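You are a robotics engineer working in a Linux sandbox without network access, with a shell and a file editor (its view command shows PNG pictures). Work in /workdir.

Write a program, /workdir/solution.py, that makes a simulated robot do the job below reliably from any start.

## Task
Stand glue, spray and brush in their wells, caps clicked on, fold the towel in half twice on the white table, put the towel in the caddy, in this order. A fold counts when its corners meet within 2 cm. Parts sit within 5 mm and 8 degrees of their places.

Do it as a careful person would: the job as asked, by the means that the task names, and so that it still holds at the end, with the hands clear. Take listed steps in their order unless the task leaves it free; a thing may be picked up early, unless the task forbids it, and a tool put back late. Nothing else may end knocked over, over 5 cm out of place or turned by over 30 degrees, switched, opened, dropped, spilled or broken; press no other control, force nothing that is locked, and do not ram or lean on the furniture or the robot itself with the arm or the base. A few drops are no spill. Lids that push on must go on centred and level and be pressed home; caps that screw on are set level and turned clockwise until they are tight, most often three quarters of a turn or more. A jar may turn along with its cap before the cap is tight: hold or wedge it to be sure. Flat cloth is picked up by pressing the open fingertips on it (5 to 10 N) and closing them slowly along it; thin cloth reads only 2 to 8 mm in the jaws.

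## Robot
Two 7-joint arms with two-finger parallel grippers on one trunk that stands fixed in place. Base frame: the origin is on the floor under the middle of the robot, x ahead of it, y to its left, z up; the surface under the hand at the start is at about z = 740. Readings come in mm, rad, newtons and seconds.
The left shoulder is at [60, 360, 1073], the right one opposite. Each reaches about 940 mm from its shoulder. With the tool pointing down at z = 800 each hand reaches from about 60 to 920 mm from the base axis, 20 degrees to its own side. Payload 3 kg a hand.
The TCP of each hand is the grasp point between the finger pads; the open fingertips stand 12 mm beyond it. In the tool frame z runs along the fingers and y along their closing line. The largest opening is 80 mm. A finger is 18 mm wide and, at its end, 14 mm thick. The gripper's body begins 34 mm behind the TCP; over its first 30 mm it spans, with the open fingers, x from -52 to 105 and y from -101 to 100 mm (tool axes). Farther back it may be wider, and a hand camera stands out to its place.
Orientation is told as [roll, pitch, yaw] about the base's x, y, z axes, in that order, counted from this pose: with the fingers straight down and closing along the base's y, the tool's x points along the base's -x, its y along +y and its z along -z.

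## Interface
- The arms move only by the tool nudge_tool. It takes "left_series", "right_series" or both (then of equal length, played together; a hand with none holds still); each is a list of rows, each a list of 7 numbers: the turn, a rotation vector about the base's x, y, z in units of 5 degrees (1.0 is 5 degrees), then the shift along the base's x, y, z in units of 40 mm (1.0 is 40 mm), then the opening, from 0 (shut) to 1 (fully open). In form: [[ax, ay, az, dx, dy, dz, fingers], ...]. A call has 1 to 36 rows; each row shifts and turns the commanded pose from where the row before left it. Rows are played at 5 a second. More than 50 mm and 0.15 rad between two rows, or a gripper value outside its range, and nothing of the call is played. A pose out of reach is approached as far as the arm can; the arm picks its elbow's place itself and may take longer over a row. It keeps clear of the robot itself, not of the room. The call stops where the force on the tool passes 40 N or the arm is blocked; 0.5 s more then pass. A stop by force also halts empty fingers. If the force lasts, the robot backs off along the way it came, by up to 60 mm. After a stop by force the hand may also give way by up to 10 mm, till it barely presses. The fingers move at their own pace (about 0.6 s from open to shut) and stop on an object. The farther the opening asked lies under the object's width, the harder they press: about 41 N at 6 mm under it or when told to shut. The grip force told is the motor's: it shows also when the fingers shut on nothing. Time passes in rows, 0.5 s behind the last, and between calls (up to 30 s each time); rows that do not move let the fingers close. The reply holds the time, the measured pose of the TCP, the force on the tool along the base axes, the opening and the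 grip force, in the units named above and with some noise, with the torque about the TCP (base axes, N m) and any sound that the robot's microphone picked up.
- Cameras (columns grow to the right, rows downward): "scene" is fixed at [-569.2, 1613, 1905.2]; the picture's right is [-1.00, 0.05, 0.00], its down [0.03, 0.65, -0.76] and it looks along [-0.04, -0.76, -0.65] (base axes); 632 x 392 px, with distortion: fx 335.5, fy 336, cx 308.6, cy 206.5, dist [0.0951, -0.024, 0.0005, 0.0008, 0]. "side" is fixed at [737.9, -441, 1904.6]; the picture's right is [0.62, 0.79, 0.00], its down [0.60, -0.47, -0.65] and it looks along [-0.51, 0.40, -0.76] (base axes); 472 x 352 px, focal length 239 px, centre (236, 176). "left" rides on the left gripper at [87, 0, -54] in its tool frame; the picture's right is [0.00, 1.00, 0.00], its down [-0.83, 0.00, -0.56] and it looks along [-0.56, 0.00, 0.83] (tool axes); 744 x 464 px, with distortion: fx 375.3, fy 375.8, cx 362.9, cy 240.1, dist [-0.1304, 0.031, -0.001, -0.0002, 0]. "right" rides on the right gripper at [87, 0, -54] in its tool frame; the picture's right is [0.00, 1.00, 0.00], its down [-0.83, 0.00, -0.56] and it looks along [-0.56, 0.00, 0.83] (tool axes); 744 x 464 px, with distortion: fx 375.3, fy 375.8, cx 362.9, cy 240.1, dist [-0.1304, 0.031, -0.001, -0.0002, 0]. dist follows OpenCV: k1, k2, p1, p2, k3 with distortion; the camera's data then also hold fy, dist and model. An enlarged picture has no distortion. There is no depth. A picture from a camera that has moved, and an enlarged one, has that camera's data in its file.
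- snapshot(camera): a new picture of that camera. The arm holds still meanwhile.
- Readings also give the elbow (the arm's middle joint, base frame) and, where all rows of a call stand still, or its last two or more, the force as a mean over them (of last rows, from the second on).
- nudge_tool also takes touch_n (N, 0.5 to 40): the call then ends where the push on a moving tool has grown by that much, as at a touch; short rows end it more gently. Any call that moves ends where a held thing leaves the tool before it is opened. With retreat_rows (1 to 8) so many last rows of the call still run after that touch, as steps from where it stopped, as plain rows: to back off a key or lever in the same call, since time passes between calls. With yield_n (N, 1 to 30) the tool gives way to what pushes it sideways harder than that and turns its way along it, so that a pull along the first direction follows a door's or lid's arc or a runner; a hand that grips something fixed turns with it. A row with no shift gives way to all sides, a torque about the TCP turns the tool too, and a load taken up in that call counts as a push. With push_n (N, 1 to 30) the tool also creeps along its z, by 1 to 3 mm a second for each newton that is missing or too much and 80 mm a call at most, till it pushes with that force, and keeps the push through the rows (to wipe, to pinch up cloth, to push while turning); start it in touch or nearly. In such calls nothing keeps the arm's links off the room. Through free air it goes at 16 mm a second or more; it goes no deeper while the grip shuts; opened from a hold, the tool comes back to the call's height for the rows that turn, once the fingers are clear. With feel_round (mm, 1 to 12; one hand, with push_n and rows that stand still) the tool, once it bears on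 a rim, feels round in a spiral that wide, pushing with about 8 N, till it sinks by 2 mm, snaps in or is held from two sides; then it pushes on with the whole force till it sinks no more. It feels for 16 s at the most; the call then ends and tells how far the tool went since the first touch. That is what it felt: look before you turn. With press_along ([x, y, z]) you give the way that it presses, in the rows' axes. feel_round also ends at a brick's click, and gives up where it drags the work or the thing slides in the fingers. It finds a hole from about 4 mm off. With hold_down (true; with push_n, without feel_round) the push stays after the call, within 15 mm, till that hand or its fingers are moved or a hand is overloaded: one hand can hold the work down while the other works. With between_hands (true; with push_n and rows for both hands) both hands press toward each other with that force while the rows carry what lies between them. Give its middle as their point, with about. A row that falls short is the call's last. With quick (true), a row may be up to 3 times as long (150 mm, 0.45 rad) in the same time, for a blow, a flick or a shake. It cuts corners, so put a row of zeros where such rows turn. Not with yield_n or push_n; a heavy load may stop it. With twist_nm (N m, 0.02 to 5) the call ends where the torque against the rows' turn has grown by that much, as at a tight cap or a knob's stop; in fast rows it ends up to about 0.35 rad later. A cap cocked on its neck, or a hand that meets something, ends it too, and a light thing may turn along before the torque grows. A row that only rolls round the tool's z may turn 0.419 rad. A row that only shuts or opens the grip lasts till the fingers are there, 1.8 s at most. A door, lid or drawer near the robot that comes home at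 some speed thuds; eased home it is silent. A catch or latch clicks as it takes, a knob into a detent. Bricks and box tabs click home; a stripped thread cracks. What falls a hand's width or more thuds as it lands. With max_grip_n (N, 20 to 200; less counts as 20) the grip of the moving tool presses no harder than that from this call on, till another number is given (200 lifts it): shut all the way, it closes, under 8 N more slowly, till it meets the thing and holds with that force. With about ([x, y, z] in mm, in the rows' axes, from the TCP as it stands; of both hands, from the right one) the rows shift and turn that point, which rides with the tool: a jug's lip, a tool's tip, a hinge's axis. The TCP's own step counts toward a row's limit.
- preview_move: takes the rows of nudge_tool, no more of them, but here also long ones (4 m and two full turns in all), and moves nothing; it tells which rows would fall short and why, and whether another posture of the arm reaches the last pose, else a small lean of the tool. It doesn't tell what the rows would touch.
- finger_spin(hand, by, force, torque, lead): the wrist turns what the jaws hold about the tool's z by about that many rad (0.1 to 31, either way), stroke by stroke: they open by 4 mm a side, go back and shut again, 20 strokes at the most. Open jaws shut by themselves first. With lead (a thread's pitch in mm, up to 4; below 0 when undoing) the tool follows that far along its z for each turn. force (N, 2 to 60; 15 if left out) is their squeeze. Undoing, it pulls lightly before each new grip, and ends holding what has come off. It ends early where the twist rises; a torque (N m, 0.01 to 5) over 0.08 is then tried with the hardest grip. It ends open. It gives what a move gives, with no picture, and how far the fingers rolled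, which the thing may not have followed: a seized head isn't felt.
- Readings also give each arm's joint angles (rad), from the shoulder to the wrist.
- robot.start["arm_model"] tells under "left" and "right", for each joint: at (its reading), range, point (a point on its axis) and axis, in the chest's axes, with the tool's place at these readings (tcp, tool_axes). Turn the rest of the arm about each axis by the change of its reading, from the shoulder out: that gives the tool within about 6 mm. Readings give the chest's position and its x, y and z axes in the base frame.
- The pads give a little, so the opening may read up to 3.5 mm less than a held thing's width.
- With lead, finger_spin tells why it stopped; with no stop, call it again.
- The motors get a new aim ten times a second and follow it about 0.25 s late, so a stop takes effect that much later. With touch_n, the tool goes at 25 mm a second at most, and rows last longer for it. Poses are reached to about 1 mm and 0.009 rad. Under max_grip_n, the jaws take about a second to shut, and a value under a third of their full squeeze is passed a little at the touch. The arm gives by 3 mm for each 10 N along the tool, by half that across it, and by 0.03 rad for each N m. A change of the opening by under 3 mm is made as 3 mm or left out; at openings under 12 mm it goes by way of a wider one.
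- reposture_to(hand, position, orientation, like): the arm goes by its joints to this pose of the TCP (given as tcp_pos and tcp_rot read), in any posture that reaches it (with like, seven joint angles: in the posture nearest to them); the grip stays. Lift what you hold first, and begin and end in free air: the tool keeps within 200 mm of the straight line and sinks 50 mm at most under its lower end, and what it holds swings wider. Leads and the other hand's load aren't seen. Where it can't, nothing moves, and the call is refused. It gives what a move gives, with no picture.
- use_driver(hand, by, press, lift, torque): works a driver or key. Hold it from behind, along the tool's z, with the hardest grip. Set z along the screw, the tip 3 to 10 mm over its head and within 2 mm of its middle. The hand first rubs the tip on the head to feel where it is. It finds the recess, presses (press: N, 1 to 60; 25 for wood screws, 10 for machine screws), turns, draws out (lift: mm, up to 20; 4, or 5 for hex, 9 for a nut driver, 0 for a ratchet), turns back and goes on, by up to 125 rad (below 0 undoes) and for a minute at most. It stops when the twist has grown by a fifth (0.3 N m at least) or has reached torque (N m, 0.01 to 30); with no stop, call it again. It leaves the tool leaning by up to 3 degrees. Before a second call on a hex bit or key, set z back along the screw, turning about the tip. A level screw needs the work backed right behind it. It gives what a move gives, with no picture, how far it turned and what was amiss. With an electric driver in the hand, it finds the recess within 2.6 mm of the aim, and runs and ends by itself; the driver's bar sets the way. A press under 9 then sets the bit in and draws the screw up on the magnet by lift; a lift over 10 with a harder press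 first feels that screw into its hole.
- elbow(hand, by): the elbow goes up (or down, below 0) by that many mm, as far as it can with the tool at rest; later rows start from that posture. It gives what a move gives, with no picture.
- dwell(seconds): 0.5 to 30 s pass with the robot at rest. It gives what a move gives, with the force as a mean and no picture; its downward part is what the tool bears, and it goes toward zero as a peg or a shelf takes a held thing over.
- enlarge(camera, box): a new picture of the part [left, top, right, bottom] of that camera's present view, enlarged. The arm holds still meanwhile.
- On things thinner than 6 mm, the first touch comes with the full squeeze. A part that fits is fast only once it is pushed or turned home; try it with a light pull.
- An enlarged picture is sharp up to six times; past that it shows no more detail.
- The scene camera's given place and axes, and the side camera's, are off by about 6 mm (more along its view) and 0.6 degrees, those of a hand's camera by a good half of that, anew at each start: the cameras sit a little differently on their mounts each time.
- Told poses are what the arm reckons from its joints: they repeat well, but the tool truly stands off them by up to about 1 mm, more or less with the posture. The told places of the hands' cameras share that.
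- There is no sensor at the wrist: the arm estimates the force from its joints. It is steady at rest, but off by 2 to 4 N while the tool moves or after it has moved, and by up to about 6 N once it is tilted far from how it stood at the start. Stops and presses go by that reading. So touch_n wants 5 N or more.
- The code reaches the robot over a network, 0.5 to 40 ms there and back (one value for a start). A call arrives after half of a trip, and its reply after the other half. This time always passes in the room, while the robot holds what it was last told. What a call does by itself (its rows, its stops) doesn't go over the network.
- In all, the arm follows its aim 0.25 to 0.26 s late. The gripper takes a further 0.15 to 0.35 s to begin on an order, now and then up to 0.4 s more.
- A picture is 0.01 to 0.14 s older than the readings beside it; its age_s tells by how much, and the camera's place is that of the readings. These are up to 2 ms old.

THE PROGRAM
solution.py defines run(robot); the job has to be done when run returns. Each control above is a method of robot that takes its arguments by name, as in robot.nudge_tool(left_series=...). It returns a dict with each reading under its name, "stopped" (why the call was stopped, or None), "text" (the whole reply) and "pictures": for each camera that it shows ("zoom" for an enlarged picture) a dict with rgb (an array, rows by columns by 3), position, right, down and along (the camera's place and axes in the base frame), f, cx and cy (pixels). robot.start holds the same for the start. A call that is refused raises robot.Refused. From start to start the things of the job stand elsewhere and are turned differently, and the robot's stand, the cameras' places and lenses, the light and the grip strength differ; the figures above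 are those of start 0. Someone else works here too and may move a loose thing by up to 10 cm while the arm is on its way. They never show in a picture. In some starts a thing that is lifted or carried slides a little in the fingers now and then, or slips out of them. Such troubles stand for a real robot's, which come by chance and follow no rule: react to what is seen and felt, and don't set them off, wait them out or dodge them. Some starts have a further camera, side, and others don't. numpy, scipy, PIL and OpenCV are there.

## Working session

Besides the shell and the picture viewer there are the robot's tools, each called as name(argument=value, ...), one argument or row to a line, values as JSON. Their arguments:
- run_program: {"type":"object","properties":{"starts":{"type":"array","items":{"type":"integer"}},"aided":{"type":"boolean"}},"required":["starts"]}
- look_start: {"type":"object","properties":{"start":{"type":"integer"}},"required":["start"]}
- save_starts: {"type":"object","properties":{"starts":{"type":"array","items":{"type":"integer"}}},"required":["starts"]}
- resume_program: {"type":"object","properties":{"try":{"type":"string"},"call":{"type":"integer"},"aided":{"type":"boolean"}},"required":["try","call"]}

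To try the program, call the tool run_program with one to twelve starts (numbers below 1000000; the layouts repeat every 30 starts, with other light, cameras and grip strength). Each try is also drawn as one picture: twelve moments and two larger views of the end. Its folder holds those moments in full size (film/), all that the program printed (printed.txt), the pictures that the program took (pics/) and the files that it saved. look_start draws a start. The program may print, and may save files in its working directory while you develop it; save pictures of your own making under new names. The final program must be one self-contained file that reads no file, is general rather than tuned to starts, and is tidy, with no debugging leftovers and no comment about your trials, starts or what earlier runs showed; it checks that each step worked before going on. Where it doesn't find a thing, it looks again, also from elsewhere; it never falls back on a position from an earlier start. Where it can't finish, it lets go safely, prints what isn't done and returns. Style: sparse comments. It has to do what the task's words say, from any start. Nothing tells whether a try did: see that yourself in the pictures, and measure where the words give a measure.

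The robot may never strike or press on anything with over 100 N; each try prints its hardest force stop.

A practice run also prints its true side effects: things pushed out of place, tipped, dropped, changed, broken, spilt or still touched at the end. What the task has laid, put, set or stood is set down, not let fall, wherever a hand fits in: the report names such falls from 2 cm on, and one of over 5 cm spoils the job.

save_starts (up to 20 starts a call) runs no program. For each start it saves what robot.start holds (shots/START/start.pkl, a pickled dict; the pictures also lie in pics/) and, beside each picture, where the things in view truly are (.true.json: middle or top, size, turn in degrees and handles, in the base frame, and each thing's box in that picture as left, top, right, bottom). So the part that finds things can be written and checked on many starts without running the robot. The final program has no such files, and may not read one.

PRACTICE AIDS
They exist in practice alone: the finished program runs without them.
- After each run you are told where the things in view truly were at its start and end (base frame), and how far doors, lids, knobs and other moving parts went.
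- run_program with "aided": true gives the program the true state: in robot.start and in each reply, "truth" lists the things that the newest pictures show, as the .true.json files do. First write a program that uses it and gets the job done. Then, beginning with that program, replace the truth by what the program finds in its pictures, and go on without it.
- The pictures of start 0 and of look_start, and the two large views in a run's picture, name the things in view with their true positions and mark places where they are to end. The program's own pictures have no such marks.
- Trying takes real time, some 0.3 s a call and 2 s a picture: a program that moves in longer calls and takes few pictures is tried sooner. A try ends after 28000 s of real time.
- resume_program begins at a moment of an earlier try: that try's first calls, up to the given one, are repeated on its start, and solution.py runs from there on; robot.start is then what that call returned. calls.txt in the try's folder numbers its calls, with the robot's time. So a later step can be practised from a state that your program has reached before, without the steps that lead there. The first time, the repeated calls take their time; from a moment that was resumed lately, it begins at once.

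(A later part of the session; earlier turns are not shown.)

```bash
cd /workdir; ls; wc -l src/*.py dev/*.py; cat src/a_base.py
```

```text
dev
pics
runs
shots
solution.py
src
start0
view
   249 src/a_base.py
   155 src/b_view.py
   298 src/c_things.py
    85 src/d_bench.py
   330 src/f_towel.py
    92 src/g_fold.py
    22 dev/an33.py
    15 dev/an33b.py
    35 dev/base0.py
    56 dev/cal0.py
    50 dev/dbg.py
    14 dev/e1.py
     7 dev/e10.py
    21 dev/e11.py
    18 dev/e12.py
     4 dev/e13.py
    22 dev/e14.py
    17 dev/e15.py
    25 dev/e16.py
    27 dev/e17.py
    20 dev/e18.py
    25 dev/e19.py
    23 dev/e2.py
    24 dev/e20.py
    11 dev/e21.py
     7 dev/e22.py
    20 dev/e23.py
    25 dev/e24.py
    25 dev/e25.py
    13 dev/e26.py
    23 dev/e27.py
    13 dev/e28.py
     4 dev/e29.py
    20 dev/e3.py
    29 dev/e30.py
    21 dev/e4.py
    22 dev/e5.py
    53 dev/e6.py
    16 dev/e7.py
   147 dev/e8.py
    28 dev/e9.py
    61 dev/fit0.py
    24 dev/fit1.py
    31 dev/fit2.py
    60 dev/fit3.py
    10 dev/layout.py
    30 dev/layout2.py
    35 dev/lib.py
    20 dev/lint.py
    15 dev/mont.py
    13 dev/rect.py
    13 dev/sm.py
    15 dev/t1.py
    14 dev/tips.py
    14 dev/tops.py
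    14 dev/truth0.py
    31 dev/tw.py
    72 dev/tw2.py
  2583 total
"""Stow glue, spray and brush in the caddy, fold the towel twice and lay it in the tray."""
import functools
import itertools
import math
import re

import cv2
import numpy as np
from scipy import ndimage
from scipy.optimize import least_squares
from scipy.spatial import cKDTree
from scipy.spatial.transform import Rotation

HANDS = ("left", "right")
SIDE = {"left": 1.0, "right": -1.0}
OTHER = {"left": "right", "right": "left"}
DOWN = np.diag([-1.0, 1.0, -1.0])
UP = np.array([0.0, 0.0, 1.0])
TABLE = 740.0
TIP = 12.0
FULL = 80.0
LENS = np.array([87.0, 0.0, -54.0])


class Failed(Exception):
    """A step that could not be brought about."""


# ---------------------------------------------------------------- geometry

def vec(*v):
    return np.array(v, float)


def norm(v):
    return float(np.linalg.norm(v))


def unit(v):
    return np.asarray(v, float) / max(norm(v), 1e-9)


def at(p, z):
    return vec(p[0], p[1], z)


def heading(v):
    return math.degrees(math.atan2(v[1], v[0]))


def toward(degrees):
    return vec(math.cos(math.radians(degrees)), math.sin(math.radians(degrees)), 0)


def wrap(degrees, period=360.0):
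    return (degrees + period / 2) % period - period / 2


def turn(axis, degrees):
    return Rotation.from_rotvec(unit(axis) * degrees, degrees=True).as_matrix()


def tool(yaw=0.0, tilt=0.0, roll=0.0):
    """Tool axes; a positive tilt swings the fingers toward the camera's side."""
    return Rotation.from_euler("xyz", [roll, tilt, yaw], degrees=True).as_matrix() @ DOWN


def twist(a, b):
    return Rotation.from_matrix(b @ a.T).as_rotvec()


def spun(rotvec):
    return Rotation.from_rotvec(rotvec).as_matrix()


def shoulder(h):
    return vec(60, 360 * SIDE[h], 1073)


def angles(h, p, axes):
    """Yaw, tilt and roll of a tool, the yaw counted within the range of that hand's wrist."""
    roll, tilt, yaw = Rotation.from_matrix(axes @ DOWN).as_euler("xyz", degrees=True)
    middle = heading(p - shoulder(h)) - 45 * SIDE[h]
    return vec(middle + wrap(yaw - middle), tilt, roll)


def stretch(h, p, axes):
    """How far the wrist has to be from the shoulder for this pose."""
    flange = p - 210 * axes[:, 2] - shoulder(h)
    along = flange @ axes[:, 2]
    return math.hypot(norm(flange - along * axes[:, 2]) - 88, along)


def within_reach(h, p, axes):
    middle = heading(p - shoulder(h)) - 45 * SIDE[h]
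    return 218 < stretch(h, p, axes) < 692 and abs(angles(h, p, axes)[0] - middle) < 155


def sweep(h, start, end):
    """Poses that lead from one pose to another the way round that the wrist allows."""
    a, b = angles(h, *start), angles(h, *end)
    count = max(1, math.ceil(max(abs(b - a)) / 40))
    return [(start[0] + f * (end[0] - start[0]), tool(*(a + f * (b - a)))) for f in np.linspace(0, 1, count + 1)[1:]]


def climb(score, start, steps, rounds):
    """Pattern search for the best score; the steps are halved after each round."""
    best, top = vec(*start), score(vec(*start))
    for moves in (np.diag(steps) / 2 ** k for k in range(rounds)):
        for _ in range(12):
            value, trial = max(((score(best + m), best + m) for m in (*moves, *-moves)), key=lambda t: t[0])
            if value <= top:
                break
            top, best = value, trial
    return best, top


# ---------------------------------------------------------------- motion

class Rig:
    """Absolute, straight moves on top of the robot's relative rows."""

    def __init__(self, robot):
        self.robot = robot
        self.read = robot.start
        self.aim, self.clicks = {}, 0
        self.jaw = {h: min(FULL, self.width(h)) for h in HANDS}
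        self.cameras = {}
        for h in HANDS:
            self.sync(h)

    def pos(self, h):
        return vec(*self.read[h + "_tcp_pos"])

    def axes(self, h):
        return Rotation.from_euler("xyz", self.read[h + "_tcp_rot"]).as_matrix() @ DOWN

    def pose(self, h):
        return self.pos(h), self.axes(h)

    def width(self, h):
        return float(self.read[h + "_gripper_width"])

    def force(self, h):
        return vec(*self.read[h + "_wrist_force"])

    def joints(self, h):
        return vec(*self.read[h + "_joint angles"])

    def sync(self, h):
        self.aim[h] = self.pose(h)

    def call(self, name, **args):
        reply = getattr(self.robot, name)(**args)
        if "left_tcp_pos" in reply:
            self.read = reply
        self.clicks += len(re.findall("heard:.*(?:snap|click)", reply["text"]))
        return reply

    def rows(self, legs, speed, spin):
        """Rows for legs of the form {hand: (position, axes, opening)}; None keeps a value."""
        hands = [h for h in HANDS if any(h in leg for leg in legs)]
        state = {h: (*self.aim[h], self.jaw[h]) for h in hands}
        rows = {h: [] for h in hands}
        for leg in legs:
            count, goal = leg.get("rows", 1), {}
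            for h in hands:
                wish = (*leg.get(h, ()), None, None, None)
                goal[h] = tuple(old if new is None else new for old, new in zip(state[h], wish))
                count = max(count, math.ceil(norm(goal[h][0] - state[h][0]) * 5 / leg.get("speed", speed) - 1e-6),
                            math.ceil(norm(twist(state[h][1], goal[h][1])) / spin - 1e-6))
            for h in hands:
                step = [*np.degrees(twist(state[h][1], goal[h][1])) / (5 * count),
                        *(goal[h][0] - state[h][0]) / (40 * count)]
                jaws = np.linspace(state[h][2], goal[h][2], count + 1)[1:] if leg.get("slow") else [goal[h][2]] * count
                rows[h] += [[*map(float, step), float(np.clip(j / FULL, 0, 1))] for j in jaws]
            state = goal
        return rows

    def play(self, legs, speed=230.0, spin=0.145, **options):
        """Runs the legs; returns why they were stopped, or None."""
        rows = self.rows(legs, speed, spin)
        total = len(next(iter(rows.values())))
        size = math.ceil(total / math.ceil(total / 36))
        for first in range(0, total, size):
            part = {h: r[first:first + size] for h, r in rows.items()}
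            reply = self.call("nudge_tool", **{h + "_series": r for h, r in part.items()}, **options)
            stop = reply["stopped"] or ("out of reach" if "hand out of reach" in reply["text"] else None)
            for h, r in part.items():
                p, axes = self.aim[h]
                for row in r:
                    p = p + 40 * vec(*row[3:6])
                    axes = Rotation.from_rotvec(5 * vec(*row[:3]), degrees=True).as_matrix() @ axes
                self.aim[h] = (p, axes)
                self.jaw[h] = FULL * (r[0] if stop else r[-1])[6]
                if norm(p - self.pos(h)) > 8 and not stop and "push_n" not in options: log('NOTE desync', h, (p - self.pos(h)).round())
                if stop or "push_n" in options or norm(p - self.pos(h)) > 8:
                    self.sync(h)
            if stop:
                return stop
        return None

    def move(self, h, p=None, axes=None, jaw=None, **options):
        return self.play([{h: (p, axes, jaw)}], **options)

    def shift(self, h, by, **options):
        return self.move(h, self.aim[h][0] + by, **options)

    def grip(self, h, jaw, **options):
        self.play([{h: (None, None, jaw)}], **options)
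        return self.width(h)

    def wait(self, seconds):
        self.call("dwell", seconds=seconds)

    def can(self, legs):
        """Whether the arms could play the legs."""
        rows = self.rows(legs, 1e5, 10)
        try:
            return "every row is in reach" in self.call("preview_move", **{h + "_series": r for h, r in rows.items()})["text"]
        except self.robot.Refused:
            return False

    def reaches(self, h, poses):
        return self.can([{h: pose} for pose in poses])

    def route(self, h, start, end, height):
        """Up to a height, across and down."""
        over = [(at(p, max(p[2], height)), axes) for p, axes in (start, end)]
        poses = [over[0], *sweep(h, *over), end]
        return [b for a, b in zip([start, *poses], poses) if norm(a[0] - b[0]) + norm(twist(a[1], b[1])) > 1e-4] or [end]

    def travel(self, h, p, axes, jaw=None, height=910.0, **options):
        legs = [{h: pose} for pose in self.route(h, self.aim[h], (p, axes), height)]
        legs[min(1, len(legs) - 1)][h] += (jaw,)
        stop = self.play(legs, **options)
        if stop:
            self.shift(h, 30 * UP, speed=60)
            raise Failed(f"the {h} hand was stopped on its way: {stop}")

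    def park(self, h):
        self.travel(h, vec(330, 560 * SIDE[h], 1020), tool(), FULL)

    def look(self, h):
        self.wait(0.5)
        view = View(self.call("snapshot", camera=h)["pictures"][h])
        if h not in self.cameras:
            self.cameras[h] = Camera(view, *self.pose(h))
        return self.cameras[h].placed(view, *self.pose(h), self.width(h))
```

```bash
cd /workdir; cat src/f_towel.py
```

```text
# ---------------------------------------------------------------- the towel's outline

WIDTH = 315.0
PRESS = 751.0


class Tip:
    """A point of the outline that juts out, with the two straight stretches that leave it."""

    def __init__(self, border, k):
        self.p, self.arms, self.runs, middles, wobble = border[k], [], [], [], []
        for way in (1, -1):
            side = border[(k + way * np.arange(6, 345)) % len(border)]
            middle = side[:30].mean(0)
            arm = np.linalg.svd(side[:30] - middle)[2][0]
            arm *= np.sign(arm @ (middle - self.p))
            wobble.append(np.std((side[:30] - middle) @ np.cross(arm, UP)))
            bends = [abs((side[:n] - side[0]) @ np.cross(unit(side[n] - side[0]), UP)).max() > 2.5 + n / 60
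                     for n in range(20, len(side), 4)]
            self.runs.append(side[16 + 4 * (bends + [True]).index(True)] - self.p)
            self.arms.append(arm)
            middles.append(middle)
        self.angle = (heading(self.arms[1]) - heading(self.arms[0])) % 360
        along = np.linalg.lstsq(np.c_[self.arms[0], -self.arms[1]], middles[1] - middles[0], rcond=None)[0]
        self.blunt = np.linalg.norm(border - middles[0] - along[0] * self.arms[0], axis=1).min()
        self.wobble = max(wobble)
        self.chance = (0.1 + 0.85 * math.exp(-((self.angle - 90) / 15) ** 2) * math.exp(-(self.wobble / 2.5) ** 2))

    def normal(self, k):
        return np.cross(self.arms[k], UP) * (1 - 2 * k)

    def holds(self):
        """Places to nip it, each with the way out over the edge and its worth."""
        out = -unit(self.arms[0] + self.arms[1])
        along = 18 / math.tan(math.radians(min(self.angle, 100) / 2))
        beside = [(self.p + along * self.arms[k], self.normal(k), 1.0) for k in (0, 1)]
        return beside + [(self.p - 4 * out, out, 0.85)]


class Sheet:
    """The towel's outline on the table, counter-clockwise in steps of a millimetre."""

    def __init__(self, chart, blob, whole):
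        self.whole, self.area = whole, blob.sum() * chart.cell ** 2 / WIDTH ** 2
        self.middle = at(chart.place(np.argwhere(blob).mean(0)[::-1])[0], 0)
        line = ndimage.gaussian_filter1d(np.pad(chart.place(outline(blob)), ((0, 0), (0, 1))), 1.5, axis=0, mode="wrap")
        way = np.r_[0, np.cumsum(np.linalg.norm(np.diff(line, axis=0), axis=1))]
        self.border = np.column_stack([np.interp(np.arange(way[-1]), way, column) for column in line.T])
        ahead, behind = (np.roll(self.border, k, 0) - self.border for k in (-22, 22))
        bend = np.degrees(np.arctan2(behind[:, 1], behind[:, 0]) - np.arctan2(ahead[:, 1], ahead[:, 0])) % 360
        sharpest = (bend == ndimage.minimum_filter1d(bend, 41, mode="wrap")) & (bend < 145)
        self.tips = [Tip(self.border, k) for k in np.flatnonzero(sharpest)]
        self.box = np.pad(cv2.boxPoints(cv2.minAreaRect(self.border[:, :2].astype(np.float32))), ((0, 0), (0, 1))).astype(float)
        self.sides = sorted(norm(self.box[k] - self.box[1]) for k in (0, 2))
        self.corners = np.array([self.border[np.argmax(self.border @ (b - self.box.mean(0)))] for b in self.box])

    def squared(self, corner):
        """Where the straight parts of the two sides that lead to a corner would meet."""
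        k = np.linalg.norm(self.border - corner, axis=1).argmin()
        lines = [cv2.fitLine(self.border[(k + way * np.arange(22, 110)) % len(self.border), :2].astype(np.float32),
                             cv2.DIST_L1, 0, 0.01, 0.01)[:, 0] for way in (1, -1)]
        along = np.linalg.lstsq(np.c_[lines[0][:2], -lines[1][:2]], lines[1][2:] - lines[0][2:], rcond=None)[0]
        return at(lines[0][2:] + along[0] * lines[0][:2], 0)

    def ends(self, way):
        """The far and the near corners along a way, each by the hand on whose side it lies."""
        corners = sorted(map(self.squared, self.corners), key=lambda p: -p @ way)
        return [dict(zip(HANDS, sorted(pair, key=lambda p: p @ np.cross(way, UP)))) for pair in (corners[:2], corners[2:])]

    def lengthwise(self):
        way = unit(max((self.box[k] - self.box[1] for k in (0, 2)), key=norm))
        return way * np.sign(way @ vec(1, -0.5, 0))

    def open(self):
        return self.area > 0.93 and self.sides[0] > WIDTH - 9 and np.linalg.norm(self.box - self.corners, axis=1).max() < 22


def find_sheet(view, far):
    chart = Chart(view.eye[:2] - 400, (min(view.eye[0] + 400, far), view.eye[1] + 400), 1.0)
    level = chart.points(TABLE + 2)
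    orange = view.sample(255 * (view.tones["orange"] & view.open).astype(np.uint8), level) > 127
    found = blobs(cv2.morphologyEx(orange.astype(np.uint8), cv2.MORPH_CLOSE, np.ones((3, 3))), 6000)
    if not found:
        return None
    unseen = ndimage.binary_dilation(view.sample(view.open.astype(np.uint8), level) == 0, iterations=4)
    return Sheet(chart, ndimage.binary_fill_holes(found[0]), not (unseen & found[0]).any())


def find_corner(view, guess, out, side, z):
    """The lower layer's corner near a guess, seen past the hand; the cloth lies toward `out` and inward of it."""
    across = np.cross(UP, out) * side
    u, v = np.meshgrid(np.arange(-40, 55, 0.5), np.arange(-85, 40, 0.5), indexing="ij")
    points = at(guess, z) + u[..., None] * out + v[..., None] * across
    cloth = view.sample(255 * view.tones["orange"].astype(np.uint8), points) > 127
    cloth = cv2.morphologyEx(cloth.astype(np.uint8), cv2.MORPH_OPEN, np.ones((5, 5))) > 0
    front = np.where(cloth.any(0), u[cloth.argmax(0), 0], np.inf)
    beside = np.where(cloth.any(1), v[0, ::-1][cloth[:, ::-1].argmax(1)], np.inf)
    a = np.median(front[(v[0] > -70) & (v[0] < -25)])
    if not abs(a) < 32:
        return None
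    b = np.median(beside[(u[:, 0] > a + 8) & (u[:, 0] < a + 30)])
    if not abs(b) < 32:
        return None
    return guess + np.median(front[(v[0] > b - 45) & (v[0] < b - 8)]) * out + b * across


# ---------------------------------------------------------------- handling the towel

def nip_axes(out, side, tilt=0.0, dip=3.0):
    """Fingers closing across an edge that faces `out`, the outer one lower, the camera to the left (1) or right (-1)."""
    return turn(np.cross(UP, out), dip) @ tool(heading(out) - 90 * side, tilt)


def gap(poses, opening=44):
    """The least distance between the two hands."""
    left, right = (p + hand_points(opening) @ axes.T for p, axes in poses.values())
    return cKDTree(left).query(right, distance_upper_bound=60)[0].min()


def abreast(middle, across, span, tilts, turns=(0, 0)):
    """Both hands with their cameras outward; `across` is the heading from the right one to the left one."""
    return {h: (middle + SIDE[h] * toward(across) * span / 2, tool(across - 180 * (h == "left") + turns[k], tilts[k]))
            for k, h in enumerate(HANDS)}


class Folder:
    def __init__(self, bench):
        self.bench, self.rig = bench, bench.rig
        self.place, self.missed = vec(bench.near + 220, -230, 0), []
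        self.start = max(bench.near + 20, 372)
        self.side = next((y for y in range(70, -150, -5) if self.side_fits(y)), -150)
        self.laid = False

    # ------------------------------------------------------------ room and reach

    def fits(self, h, p, axes, opening=44):
        if not (within_reach(h, p, axes) and within_reach(h, at(p, 860), axes)):
            return False
        skin = hand_points(opening)
        points = p + skin @ axes.T
        fingers = skin[:, 2] > -12
        return (self.bench.caddy.level(points[fingers], 8).max() == TABLE and points[fingers, 0].min() > self.bench.near + 2
                and self.bench.headroom(points[~fingers], self.bench.things(), 10) > 5)

    def side_fits(self, y):
        """Whether the towel's left side, and the left hand on it, stay clear of the caddy."""
        side = np.linspace((self.start - 20, y, PRESS), (self.start + WIDTH + 40, y, PRESS), 14)
        return self.bench.caddy.level(side, 22).max() == TABLE and all(
            self.bench.room((p + (0, 10, 12), tool(-90)), 44, self.bench.things(), 15) > 5 for p in side)

    def leaning(self, middle, across, span):
        """The least outward lean that keeps the wrists apart and the hands within reach."""
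        least = np.clip((250 - span) / 8, 0, 17)
        options = [(-min(least + extra, 20), -least) for extra in (0, 6, 12, 18)]
        return next((tilts for tilts in options if within_reach("left", *abreast(middle, across, span, tilts)["left"])), options[-1])

    def grips(self, h, holds, yaw, least):
        """Poses for nipping at one of the holds, each with its worth, the best first."""
        found = []
        for (p, out, worth), side in itertools.product(holds, (-1, 1)):
            change = abs(wrap(heading(out) - 90 * side - yaw))
            if change < 100:
                for tilt in (-least, -least - 9, -20):
                    pose = (at(p - 12 * out, PRESS - 0.1 * tilt), nip_axes(out, side, max(tilt, -20), 1))
                    if self.fits(h, *pose):
                        found.append((worth * (1 - (change / 200) ** 2), pose))
                        break
        return sorted(found, key=lambda grip: -grip[0])

    # ------------------------------------------------------------ looking and gripping

    def stand_by(self, h):
        p = vec(430, 280, 1000) if h == "left" else vec(450, -480, 980)
        if norm(self.rig.aim[h][0] - p) > 5:
            self.rig.travel(h, p, tool(-90 * SIDE[h]), FULL, height=930)

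    def look(self, height=500):
        self.stand_by("left")
        around = itertools.cycle([(0, 0, 0), (0, -200, 0), (0, 200, 0)])
        for attempt in range(5):
            p = np.clip(self.place, (400, -450, 0), (620, 50, 0))
            view = self.bench.overlook("right", p, min(height + 60 * attempt, 600), 90 - 45 * (attempt % 3))
            sheet = find_sheet(view, self.bench.far)
            self.place = sheet.middle if sheet else vec(self.bench.near + 220, -230, 0) + next(around)
            if sheet and sheet.whole:
                draw_sheet(self.rig, view, sheet)
                return sheet
        raise Failed("the towel was not found")

    def approach(self, poses):
        rig = self.rig
        return [{h: pose} for h in reversed(list(poses))
                for pose in rig.route(h, rig.aim[h], (at(poses[h][0], 830), poses[h][1]), 890)] + [poses]

    def press(self, poses, jaw, force=8):
        """Sets the open fingertips on the cloth with about 8 N."""
        rig = self.rig
        for h in reversed(list(poses)):
            rig.travel(h, at(poses[h][0], 830), poses[h][1], jaw, height=890)
        rig.play([{h: (p + 14 * UP,) for h, (p, _) in poses.items()}], speed=150)
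        lag = {h: np.clip(rig.aim[h][0] - rig.pos(h), -2, 2) for h in poses}
        free = {h: rig.force(h)[2] for h in poses}
        rig.play([{h: (p + lag[h] + 3.5 * UP,) for h, (p, _) in poses.items()}], speed=30)
        push = {h: rig.force(h)[2] - free[h] for h in poses}
        rig.play([{h: (rig.aim[h][0] + (0.3 * (push[h] - force) if push[h] > 4.5 else -1.1 - 0.3 * force) * UP,) for h in poses}], speed=25)
        X['before'] = {h: round(rig.force(h)[2] - free[h], 1) for h in poses}

    def nip(self, poses, jaw=40, force=8):
        """Pinches the cloth up; returns whether every hand holds it."""
        rig = self.rig
        self.press(poses, jaw, force)
        rig.play([{h: (None, None, 0) for h in poses}], max_grip_n=40)
        rig.play([{h: (rig.aim[h][0] + 3 * UP, None, 0) for h in poses}, {**{h: () for h in poses}, "rows": 2}], max_grip_n=200)
        niplog(rig, poses, X['before'])
        self.missed += [at(poses[h][0], 0) for h in poses if not self.holding([h])]
        return self.holding(poses)

    def holding(self, hands):
        return all(self.rig.width(h) > 0.8 for h in hands)

    def let_go(self, hands, jaw=30, away=(0, 0, 0)):
        rig = self.rig
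        rig.play([{h: (None, None, jaw) for h in hands}])
        rig.play([{h: (rig.aim[h][0] + away,) for h in hands},
                  {h: (at(rig.aim[h][0] + away, max(rig.aim[h][0][2], 810)),) for h in hands}], speed=100)

    def part(self):
        self.rig.play([{h: (at(self.rig.aim[h][0] + (0, 30 * SIDE[h], 0), 900),) for h in HANDS}])

    # ------------------------------------------------------------ spreading

    def drape(self, poses, length, end):
        """Lowers the hanging cloth while drawing it away from the robot; poses(x, z) gives the hands."""
        top = TABLE + length + 25
        x = max(end - length - 110, 280)
        legs = [poses(x + 100, top + 5) | {"speed": 140}, poses(x + 100, top + 5) | {"rows": 4}, poses(x, top + 5) | {"speed": 250}]
        path = [(x + 40, top - 30), (x + 130, top - 50), (end - 55, X['z'] + 30), (end - 25, X['z'] + 10), (end, X['z'])]
        return self.rig.play(legs + [poses(*point) for point in path], speed=220)

    def by_tip(self, sheet):
        """Hangs the towel from one tip, which leaves a true corner trailing."""
        for tip in sorted(sheet.tips, key=lambda tip: -tip.chance - norm(tip.p - sheet.middle) / 200):
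            for _, (p, axes) in self.grips("right", tip.holds(), 50, 0)[:1]:
                mark('one', [p])
                if self.nip({"right": (p, axes)}):
                    end, y = min(self.start + 440, self.bench.far - 85), self.side - WIDTH / 2
                    self.rig.move("right", at(p, 900))
                    self.rig.play([{"right": pose} for pose in sweep("right", self.rig.aim["right"], (vec(420, y, 1080), tool(90)))])
                    self.drape(lambda x, z: {"right": (vec(x, y, z), tool(90))}, 380, end)
                    self.place, self.missed = vec(end - 210, y, 0), []
                return self.let_go(["right"])
        raise Failed("no part of the towel can be gripped")

    def pairs(self, sheet):
        """Pairs of holds with how much nearer to flat the towel is likely to get by them."""
        chance = {tip: tip.chance * (1 if not self.laid or tip.p[0] < sheet.middle[0] else 0.7) for tip in sheet.tips}
        for a, b in itertools.combinations(sheet.tips, 2):
            span = norm(a.p - b.p)
            joined = any(norm(one.p + run - other.p) < 25 for one, other in ((a, b), (b, a)) for run in one.runs)
            both = chance[a] * chance[b]
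            worth = (0.25 * max(chance[a], chance[b]) + 0.05) * min(span / WIDTH, 1)
            worth += both * (0.15 if span > WIDTH + 15 else 1.0 if joined and span > WIDTH - 25 else 0.5)
            yield worth, a.holds(), b.holds()
        for tip, k in itertools.product(sheet.tips, (0, 1)):
            length, along = norm(tip.runs[k]), unit(tip.runs[k])
            if 150 < length < WIDTH + 10:
                out = np.cross(along, UP) * (1 - 2 * k)
                yield 0.75 * chance[tip] * length / WIDTH, tip.holds(), [(tip.p + (length - 15) * along, out, 1.0)]

    def best_pair(self, sheet):
        rig, found = self.rig, []
        for worth, *holds in sorted(self.pairs(sheet), key=lambda pair: -pair[0]):
            holds.sort(key=lambda options: options[0][0] @ vec(0.3, -1, 0))
            line = holds[0][0][0] - holds[1][0][0]
            if norm(line) > 125 and 25 < heading(line) < 178:
                least = np.clip((250 - norm(line)) / 8, 0, 17)
                grips = [self.grips(h, options, heading(line) - 180 * (h == "left"), least) for h, options in zip(HANDS, holds)]
                both = [(worth * a * b, {"left": left, "right": right}) for (a, left), (b, right) in itertools.product(*grips)]
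                found += sorted((pair for pair in both if gap(pair[1]) > 18), key=lambda pair: -pair[0])[:3]
        for worth, poses in sorted(found, key=lambda pair: -pair[0])[:20]:
            if rig.can(self.approach(poses) + self.hoist(poses)):
                log('  pair', round(worth, 2))
                return poses
        return None

    def hoist(self, poses):
        """Legs that lift both hands from their holds to side by side over the free part of the table."""
        left, right = (p for p, _ in poses.values())
        across, span = heading(left - right), norm(left - right)
        own = [angles(h, *poses[h]) for h in HANDS]
        middle = vec(430, self.side - max(span, WIDTH) / 2, 1060)
        first = np.r_[(left + right)[:2] / 2, 830, across, span, own[0][1], own[1][1],
                      wrap(own[0][0] - across + 180), wrap(own[1][0] - across)]
        last = np.r_[middle, 90, span, self.leaning(middle, 90, span), 0, 0]
        return [abreast(q[:3], q[3], q[4], q[5:7], q[7:]) for q in np.linspace(first, last, 4)]

    def by_pair(self, poses):
        """Lifts the towel by two holds, draws it taut between them and lays it down again."""
        rig = self.rig
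        mark('two', [p for p, _ in poses.values()])
        if not self.nip(poses):
            return self.let_go(HANDS)
        rig.play(self.hoist(poses), spin=0.12)
        middle, span = (rig.aim["left"][0] + rig.aim["right"][0]) / 2, norm(rig.aim["left"][0] - rig.aim["right"][0])
        last = np.r_[middle, 90, span, self.leaning(middle, 90, span)]
        stop = rig.play([abreast(last[:3], 90, 1.45 * WIDTH, last[5:7])], touch_n=7)
        if min(rig.width(h) for h in HANDS) < 0.8:
            log('NOTE lost')
        taut = norm(rig.pos("left") - rig.pos("right"))
        log('TAUT', round(span), round(taut), stop, rig.force('left'), rig.force('right'), rig.width('left'), rig.width('right'))
        span = min(taut - 8, self.side - self.bench.right - 125)
        y = min(self.side - 15 - span / 2, max(self.side - WIDTH / 2 - 20, self.bench.right + 125 + span / 2))
        length = math.hypot(300, max(0, 290 - taut)) if taut < 340 else 260
        end = self.start + min(length - 10, 320)
        tilts = self.leaning(vec(end, y, 762), 90, span)
        rig.play([abreast(last[:3], 90, span, last[5:7])], speed=60)
        self.drape(lambda x, z: abreast(vec(x, y, z), 90, span, tilts), length, end)
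        self.place, self.missed, self.laid = vec(end - 135, y, 0), [], True
        X.get("release", lambda f: f.let_go(HANDS))(self)

    def spread(self):
        for _ in range(8):
            sheet = self.look()
            if sheet.open():
                return sheet
            poses = self.best_pair(sheet)
            self.by_pair(poses) if poses else self.by_tip(sheet)
        raise Failed("the towel could not be spread out")
```

```bash
cd /workdir; cat src/g_fold.py; cat dev/tw2.py; cat dev/e30.py; cat dev/dbg.py
```

```text
    # ------------------------------------------------------------ folding

    def on_edge(self, corners, inset, tilts, layers):
        """Both hands across the edge between two corners, that far behind it as seen along the fold."""
        P = X['fold'][layers]
        across = unit(corners["left"] - corners["right"])
        out = np.cross(across, UP)
        return {h: (at(corners[h] - P['along'] * SIDE[h] * across - inset * out, PRESS + P['dz'] - 0.1 * tilt),
                    nip_axes(out, SIDE[h], tilt, P['dip'])) for h, tilt in zip(HANDS, tilts)}

    def fold_tilts(self, far, near, layers):
        """The outward leans with which both hands have room at both ends of a fold."""
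        for tilts in X['fold'][layers]['tilts']:
            ends = self.on_edge(far, 12, tilts, layers), self.on_edge(near, 0, tilts, layers)
            if all(self.fits(h, *poses[h]) for poses in ends for h in HANDS) and gap(ends[0]) > 15:
                yield tilts

    def arc(self, first, last):
        steps = [(0.04, 778), (0.15, 812), (0.32, 845), (0.5, 855), (0.7, 842), (0.82, 815)]
        return [{h: (at(first[h][0] + f * (last[h][0] - first[h][0]), z),) for h in HANDS} for f, z in steps]

    def fold(self, sheet, way, layers):
        """Lays the far end on the near end; returns whether that was done."""
        rig, P = self.rig, X['fold'][layers]
        far, near = sheet.ends(way)
        for tilts in self.fold_tilts(far, near, layers):
            first, last = self.on_edge(far, P['inset'], tilts, layers), self.on_edge(near, 0, tilts, layers)
            if rig.can(self.approach(first) + self.arc(first, last) + [last]):
                break
        else:
            log('NOTE no fold plan', far, near)
            return False
        mark('fold', [p for p, _ in first.values()]); c0 = tc(rig); log('TILTS', tilts)
        if not self.nip(first, P['jaw']):
            self.let_go(HANDS)
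            return False
        foldlog(rig, 'nipped', c0, layers)
        rig.play(self.arc(first, last), speed=P['speed'])
        foldlog(rig, 'hover', c0, layers)
        out = np.cross(unit(near["left"] - near["right"]), UP)
        seen = {h: find_corner(rig.look(h), near[h], out, SIDE[h], TABLE + 1.5 * layers) for h in HANDS}
        log('SEEN', {h: None if seen[h] is None else (seen[h].round(1), (seen[h] - near[h]).round()) for h in HANDS})
        moved = [seen[h] - near[h] for h in HANDS if seen[h] is not None] or [np.zeros(3)]
        near = {h: near[h] + moved[0] if seen[h] is None else seen[h] for h in HANDS}
        middle, across = (near["left"] + near["right"]) / 2, unit(near["left"] - near["right"])
        out, span = np.cross(across, UP), norm(at(first["left"][0] - first["right"][0], 0))

        def over(short, z, spread=0, jaw=None):
            return {h: (at(middle + P['shear'] * across + short * out + SIDE[h] * (span / 2 + spread) * across, z - 0.1 * tilt),
                        nip_axes(out, SIDE[h], tilt, 0), jaw) for h, tilt in zip(HANDS, tilts)}

        rig.play([over(P['short'] + 12, P['z'] + 20), over(P['short'], P['z'])], speed=P['slow'])
        foldlog(rig, 'end', c0, layers)
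        rig.play([over(P['short'], P['z'], 0, P['open'])])
        foldlog(rig, 'open', c0, layers)
        rig.play([over(P['short'] - P['fwd'], P['z'] + P['up'], P['spread'])], speed=60)
        foldlog(rig, 'swept', c0, layers)
        rig.play([over(P['short'] - P['fwd'], P['pat'], P['spread']) | {"speed": 30}, over(P['short'] - P['fwd'], 830, P['spread'])], speed=100)
        foldlog(rig, 'up', c0, layers)
        self.part()
        self.place = middle + 78 * out
        return True

    def strip_places(self, now):
        """Places and headings at which the strip can be folded again, the handiest first."""
        options = itertools.product(range(535, 580, 10), range(-380, 0, 15), range(-15, 46, 15))
        for x, y, angle in sorted(options, key=lambda q: abs(q[0] - 545) + abs(q[1] - min(now[1] - 20, -120)) / 2 + abs(q[2])):
            way, across = toward(angle), toward(angle + 90)
            circle = vec(x, y, 0) + 190 * np.array([toward(a) for a in range(0, 360, 10)])
            if (self.bench.caddy.level(circle[2:19]).max() == TABLE and circle[:, 1].min() > self.bench.right
                    and x - 175 > self.bench.near):
                ends = [[{h: vec(x, y, 0) + s * (WIDTH / 2 + 8) * way + (SIDE[h] * 79 + d) * across for h in HANDS} for s in (1, -1)]
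                        for d in (-10, 10)]
                if all(any(self.fold_tilts(*pair, 2)) for pair in ends):
                    yield vec(x, y, 0), angle

    def turn_strip(self, sheet):
        """Turns the once folded towel on the table by two fingertips, so that it points away from the robot."""
        rig, middle = self.rig, sheet.box.mean(0)
        goal, angle = next(self.strip_places(middle), (None, None))
        log('TURN', middle.round(), goal, angle)
        if goal is None:
            raise Failed("there is no room for the second fold")
        yaw = heading(sheet.lengthwise())
        c0 = tc(rig)
        self.press({"right": (at(middle, PRESS + 2), tool(yaw + 90))}, FULL)
        z = rig.aim["right"][0][2]
        rig.play([{"right": (at(goal, z),)}, {"right": (None, tool(angle + 90))}], speed=70, spin=0.08)
        rig.shift("right", 50 * UP, speed=80)
        gaplog(rig, 'turned')
        self.place = goal
SH = {'k': 0}
def draw_sheet(rig, view, sheet):
    ch = Chart(sheet.middle[:2] - 250, sheet.middle[:2] + 250, 1.0)
    im = view.sample(view.rgb, ch.points(742)).copy()
    def ix(p): i = ch.index(p); return int(i[1]), int(i[0])
    for t in sheet.tips:
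        p = t.p; cv2.circle(im, ix(p), 3, (0, 255, 0), 2); cv2.putText(im, '%d' % (100 * t.chance), (ix(p)[0] - 35, ix(p)[1] + 15), 0, 0.6, (0, 120, 0), 2)
        for r in t.runs:
            if norm(r) > 120: cv2.line(im, ix(p), ix(p + r), (0, 255, 255), 1)
    c = corners(rig, fresh=False)
    for k, q in enumerate(c if c is not None else ()):
        cv2.circle(im, ix(q), 4, (0, 0, 255), 2); cv2.putText(im, '%d:%d' % (k, q[2] - 740), (ix(q)[0] + 5, ix(q)[1]), 0, 0.6, (0, 0, 255), 2)
    cv2.putText(im, '%.2f %dx%d' % (sheet.area, *sheet.sides), (270, 490), 0, 0.8, (255, 255, 0), 2)
    SH.update(im=im, ix=ix, k=SH['k'] + 1); mark('', [])
    log('SHEET', SH['k'], 'area %.2f' % (sheet.area), np.round(sheet.sides), sheet.middle[:2].round(), np.linalg.norm(sheet.box - sheet.corners, axis=1).round())
def mark(note, pts):
    for p in pts: cv2.circle(SH['im'], SH['ix'](p), 8, (255, 0, 255), 2)
    cv2.putText(SH['im'], note, (10, 490), 0, 0.8, (255, 255, 0), 2)
    cv2.imwrite('top_%02d.jpg' % SH['k'], SH['im'][..., ::-1])
    if note: log('ACT', note)
def true_bench(g):
    b = Bench(g)
    for t in g.robot.start['truth']: LAST[t['name'] + ('T' if 'top' in t else '')] = t
    if 'caddyT' not in LAST or 'white tableT' not in LAST: g.call('snapshot', camera='scene')
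    c = LAST['caddyT']; b.caddy = Caddy((*c['top'][:2], c['yaw']))
    for n in ('glue', 'spray'):
        t = LAST.get(TN[n])
        if t: b.loose[n] = Thing(n, at(t['centre'], 744))
    b.done = {'glue', 'spray', 'brush', 'glue cap', 'spray cap'}; b.loose = {k + '_': v for k, v in b.loose.items()}
    return b
X = {}
def niplog(rig, poses, before): log('NIP', {h[0]: float(v) for h, v in before.items()}, [(rig.width(h), rig.read[h + '_grip_force']) for h in poses])
def resumed(robot):
    g = Rig(robot); g.read = g.call('dwell', seconds=0.5); g.call('snapshot', camera='scene'); robot.start['truth'] = []
    for h in HANDS: g.sync(h); g.jaw[h] = g.width(h) if g.width(h) > 12 else 0
    b = true_bench(g); t = LAST['white tableT']['top']; b.near, b.far, b.right = t[0] - 398, t[0] + 180, t[1] - 338
    return g, b
def tc(g):
    g.call('snapshot', camera='scene'); return np.array(LAST['towel']['own_corners'])
X = {'z': 760}
I = lambda v: np.round(v).astype(int).tolist()
def foldlog(rig, note, c0, layers):
    if c0 is None: return
    if note in X.get('pics', ()):
        for h in HANDS:
            v = rig.look(h); cv2.imwrite('pic_%03d_%s.png' % (_N[0], note), v.rgb[60:, 100:640, ::-1])
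    c = tc(rig); o = np.argsort(-c0[:, 0]); far = sorted(o[:2], key=lambda k: -c0[k, 1]); near = sorted(o[2:], key=lambda k: -c0[k, 1])
    if layers == 1:
        X['top'], X['bot'] = far, near
        log('FOLD1', note, 'far-tcp', [I(c[k] - rig.pos(h)) for k, h in zip(far, HANDS)], 'near', [I(c[k]) for k in near], 'gap', [I(c[a] - c[b]) for a, b in zip(far, near)], 'w', [rig.width(h) for h in HANDS])
    else:
        far = sorted(o[:2], key=lambda k: -c0[k, 2]); near = sorted(o[2:], key=lambda k: c0[k, 2])
        log('FOLD2', note, 'inner,outer-tcp', [I(c[k] - rig.pos('right')) for k in far], 'bottom', I(c[near[0]]), 'rel', [I(c[k] - c[near[0]]) for k in (near[1], *far)], 'w', [rig.width(h) for h in HANDS], spread(c) if note == 'up' else '')
def spread(c):
    d = c[:, None] - c; return 'spread %.0f / %.0f' % (np.linalg.norm(d[..., :2], axis=2).max(), np.linalg.norm(d, axis=2).max())
def gaplog(rig, note):
    c = tc(rig)
    if c is not None and 'top' in X: log('GAP', note, [I(c[a] - c[b]) for a, b in zip(X['top'], X['bot'])])
def tc(g):
    if 'truth' not in g.robot.start: return None
    g.call('snapshot', camera='scene'); return np.array(LAST['towel']['own_corners'])
X['fold'] = {1: dict(along=18, inset=12, dz=0, dip=1, jaw=40, tilts=[(0, 0), (-10, 0), (-20, 0)], shear=0, short=27, z=766, speed=150, slow=80, open=16, fwd=26, up=0, spread=8, pat=754),
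             2: dict(along=18, inset=10, dz=1, dip=4, jaw=42, tilts=[(-15, -15), (-10, -20), (-20, -10), (-5, -20)], shear=0, short=30, z=772, speed=150, slow=80, open=20, fwd=30, up=0, spread=8, pat=760)}

def drape_release(f):
    g = f.rig; g.play([{h: (None, None, 30) for h in HANDS}])
    g.play([{h: (g.aim[h][0] + (20, 0, 0),) for h in HANDS}, {h: (at(g.aim[h][0] + (25, 0, 0), 830),) for h in HANDS}], speed=90)
X['z'] = 768; X['release'] = drape_release
def begin(robot):
    g = Rig(robot); b = true_bench(g)
    g.travel('left', vec(430, 280, 1000), tool(-90), FULL, height=930); g.look('left')
    b.measure_table(); return g, b, Folder(b), np.random.default_rng(int(abs(robot.start['left_tcp_pos'][0]) * 10))
PS = [(10, 42, 4, 8), (12, 40, 0, 8), (12, 40, 1.5, 14), (21, 32, 0, 8), (24, 44, 0, 8), (5, 56, 1.5, 8), (16, 40, 1, 8), (31, 54, 0, 8)]
def run(robot):
    g, b, f, rng = begin(robot)
    X['fold'][1]['shear'] = 5
    try:
        for k in range(3):
            if f.fold(f.spread(), vec(1, 0, 0), 1): break
    except Failed as e: return log('FAILED', e)
    k0 = rng.integers(8)
    for n, spot in enumerate([('right', 22), ('left', 22), ('right', 85), ('left', 85), ('near', 95), ('near', 220), ('near', 157)]):
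        inset, jaw, dip, force = PS[(k0 + n) % 8]
        s = f.look(400); far, near = s.ends(vec(1, 0, 0)); c = tc(g); gaps = [c[a] - c[b_] for a, b_ in zip(X['top'], X['bot'])]
        if spot[0] == 'near':
            d = unit(near['left'] - near['right']); p = near['right'] + spot[1] * d; out = np.cross(UP, d); h = 'right'; gp = gaps[1] + (gaps[0] - gaps[1]) * spot[1] / 315
        else:
            h = spot[0]; d = unit(far[h] - near[h]); p = near[h] + spot[1] * d; out = np.cross(UP, d) * SIDE[h]; gp = gaps[h == 'right'] * (1 - spot[1] / 157)
        pose = next(((at(p - inset * out, 752), nip_axes(out, side, 0, dip)) for side in sorted((1, -1), key=lambda sd: abs(wrap(heading(out) - 90 * sd + 30 * SIDE[h]))) if f.fits(h, at(p - inset * out, 752), nip_axes(out, side, 0, dip), jaw)), None)
        if pose is None: continue
        if h == 'left': f.stand_by('right')
        try:
            f.nip({h: pose}, jaw, force); w = g.width(h); q = g.aim[h][0]
            g.move(h, at(q - 22 * out, 790), speed=80); v = g.look(h)
            pts = np.array([at(p - a * out + e * d, 741) for a in (-4, 0, 4) for e in (-20, -10, 0, 10, 20)])[None]
            im = v.rgb.copy()
            cv2.putText(im, 'P%d %s top%+.0f w%.1f' % ((k0 + n) % 8, spot, gp @ out, w), (150, 120), 0, 0.9, (0, 0, 255), 2)
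            cv2.imwrite('nip_%d_%d.png' % ((k0 + n) % 8, n), im[90:440, 140:600, ::-1])
            log('TWO', (k0 + n) % 8, spot, 'top out %.0f' % (gp @ out), 'w', w, g.width(h), X['before'][h])
            g.move(h, at(q - 5 * out, 762), speed=60); g.move(h, None, None, 30); g.move(h, at(q + 15 * out, 760), speed=60); g.move(h, at(q + 15 * out, 830))
        except Failed as e: log('FAILED', e)

import time as _time, pickle as _pickle
def log(*a):
    with open('log.txt', 'a') as f: print(*a, file=f)
_call = Rig.call
_N = [0]
LAST = {}
def _dbg_call(self, name, **args):
    t = _time.time()
    L = _call(self, name, **args)
    if name != 'preview_move': _N[0] += 1
    if L.get('truth'):
        LAST.update({t_['name'] + ('T' if 'top' in t_ else ''): t_ for t_ in L['truth']})
    s = '#%d %s w%.1f' % (_N[0], name, _time.time() - t)
    if 'time' in L:
        s += ' t%.1f' % L['time']
        for h in HANDS:
            if h + '_series' in args or args.get('hand') == h or name == 'dwell':
                s += ' | %s %s r%s F%s w%.1f g%.0f' % (h[0].upper(), L[h + '_tcp_pos'], np.round(np.degrees(L[h + '_tcp_rot'])).astype(int).tolist(), L[h + '_wrist_force'], L[h + '_gripper_width'], L[h + '_grip_force'])
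        known = ('stops so far', 'time', 'left_', 'right_', 'chest', 'left joints allow', 'right joints allow')
        extra = [l for l in L['text'].split('\n') if not l.startswith(known)]
        if extra: s += ' !! ' + ' / '.join(extra)
    elif name == 'preview_move':
        s += ' ' + L['text']
    else:
        s += ' ' + str(args)
    log(s)
    return L
Rig.call = _dbg_call
def corners(rig, cam='scene', fresh=True):
    if fresh: rig.call('snapshot', camera=cam)
    t = LAST.get('towel')
    if t is None: return None
    log('   own', [[int(v) for v in c] for c in t['own_corners']], 'open', t.get('lies_open'), 'top', t.get('top_z'), {k: v for k, v in t.items() if k not in ('own_corners', 'lies_open', 'top_z', 'name', 'corners', 'centre')})
    return np.array(t['own_corners'])
TN = {'glue': 'glue stick', 'spray': 'bed spray', 'brush': 'nozzle brush'}
def tr(g, name, fresh=True):
    if 'truth' not in g.robot.start: return
    if fresh: g.call('snapshot', camera='side' if 'side' in g.robot.start['pictures'] else 'scene')
    t = LAST.get(TN.get(name, name)); c = LAST.get('caddyT')
    if t and c: log('   TRUE', name, t['centre'], 'tilt', t.get('tilt'), 'yaw', t.get('yaw'), '| caddy', c['top'], c['yaw'])
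def show(v, things, caddy, tag):
    k = 2; im = cv2.resize(v.rgb, None, fx=k, fy=k, interpolation=cv2.INTER_CUBIC)
    for t in things:
        if t is None: continue
        pts, _ = t.contour(v)
        for p in v.project(t.place(pts)): cv2.circle(im, (int((p[0] + .5) * k), int((p[1] + .5) * k)), 1, (255, 255, 0), -1)
    if caddy:
        for p in v.project(caddy.points): cv2.circle(im, (int((p[0] + .5) * k), int((p[1] + .5) * k)), 1, (0, 255, 0), -1)
    cv2.imwrite('dbg_%03d_%s.jpg' % (_N[0], tag), im[..., ::-1])
```

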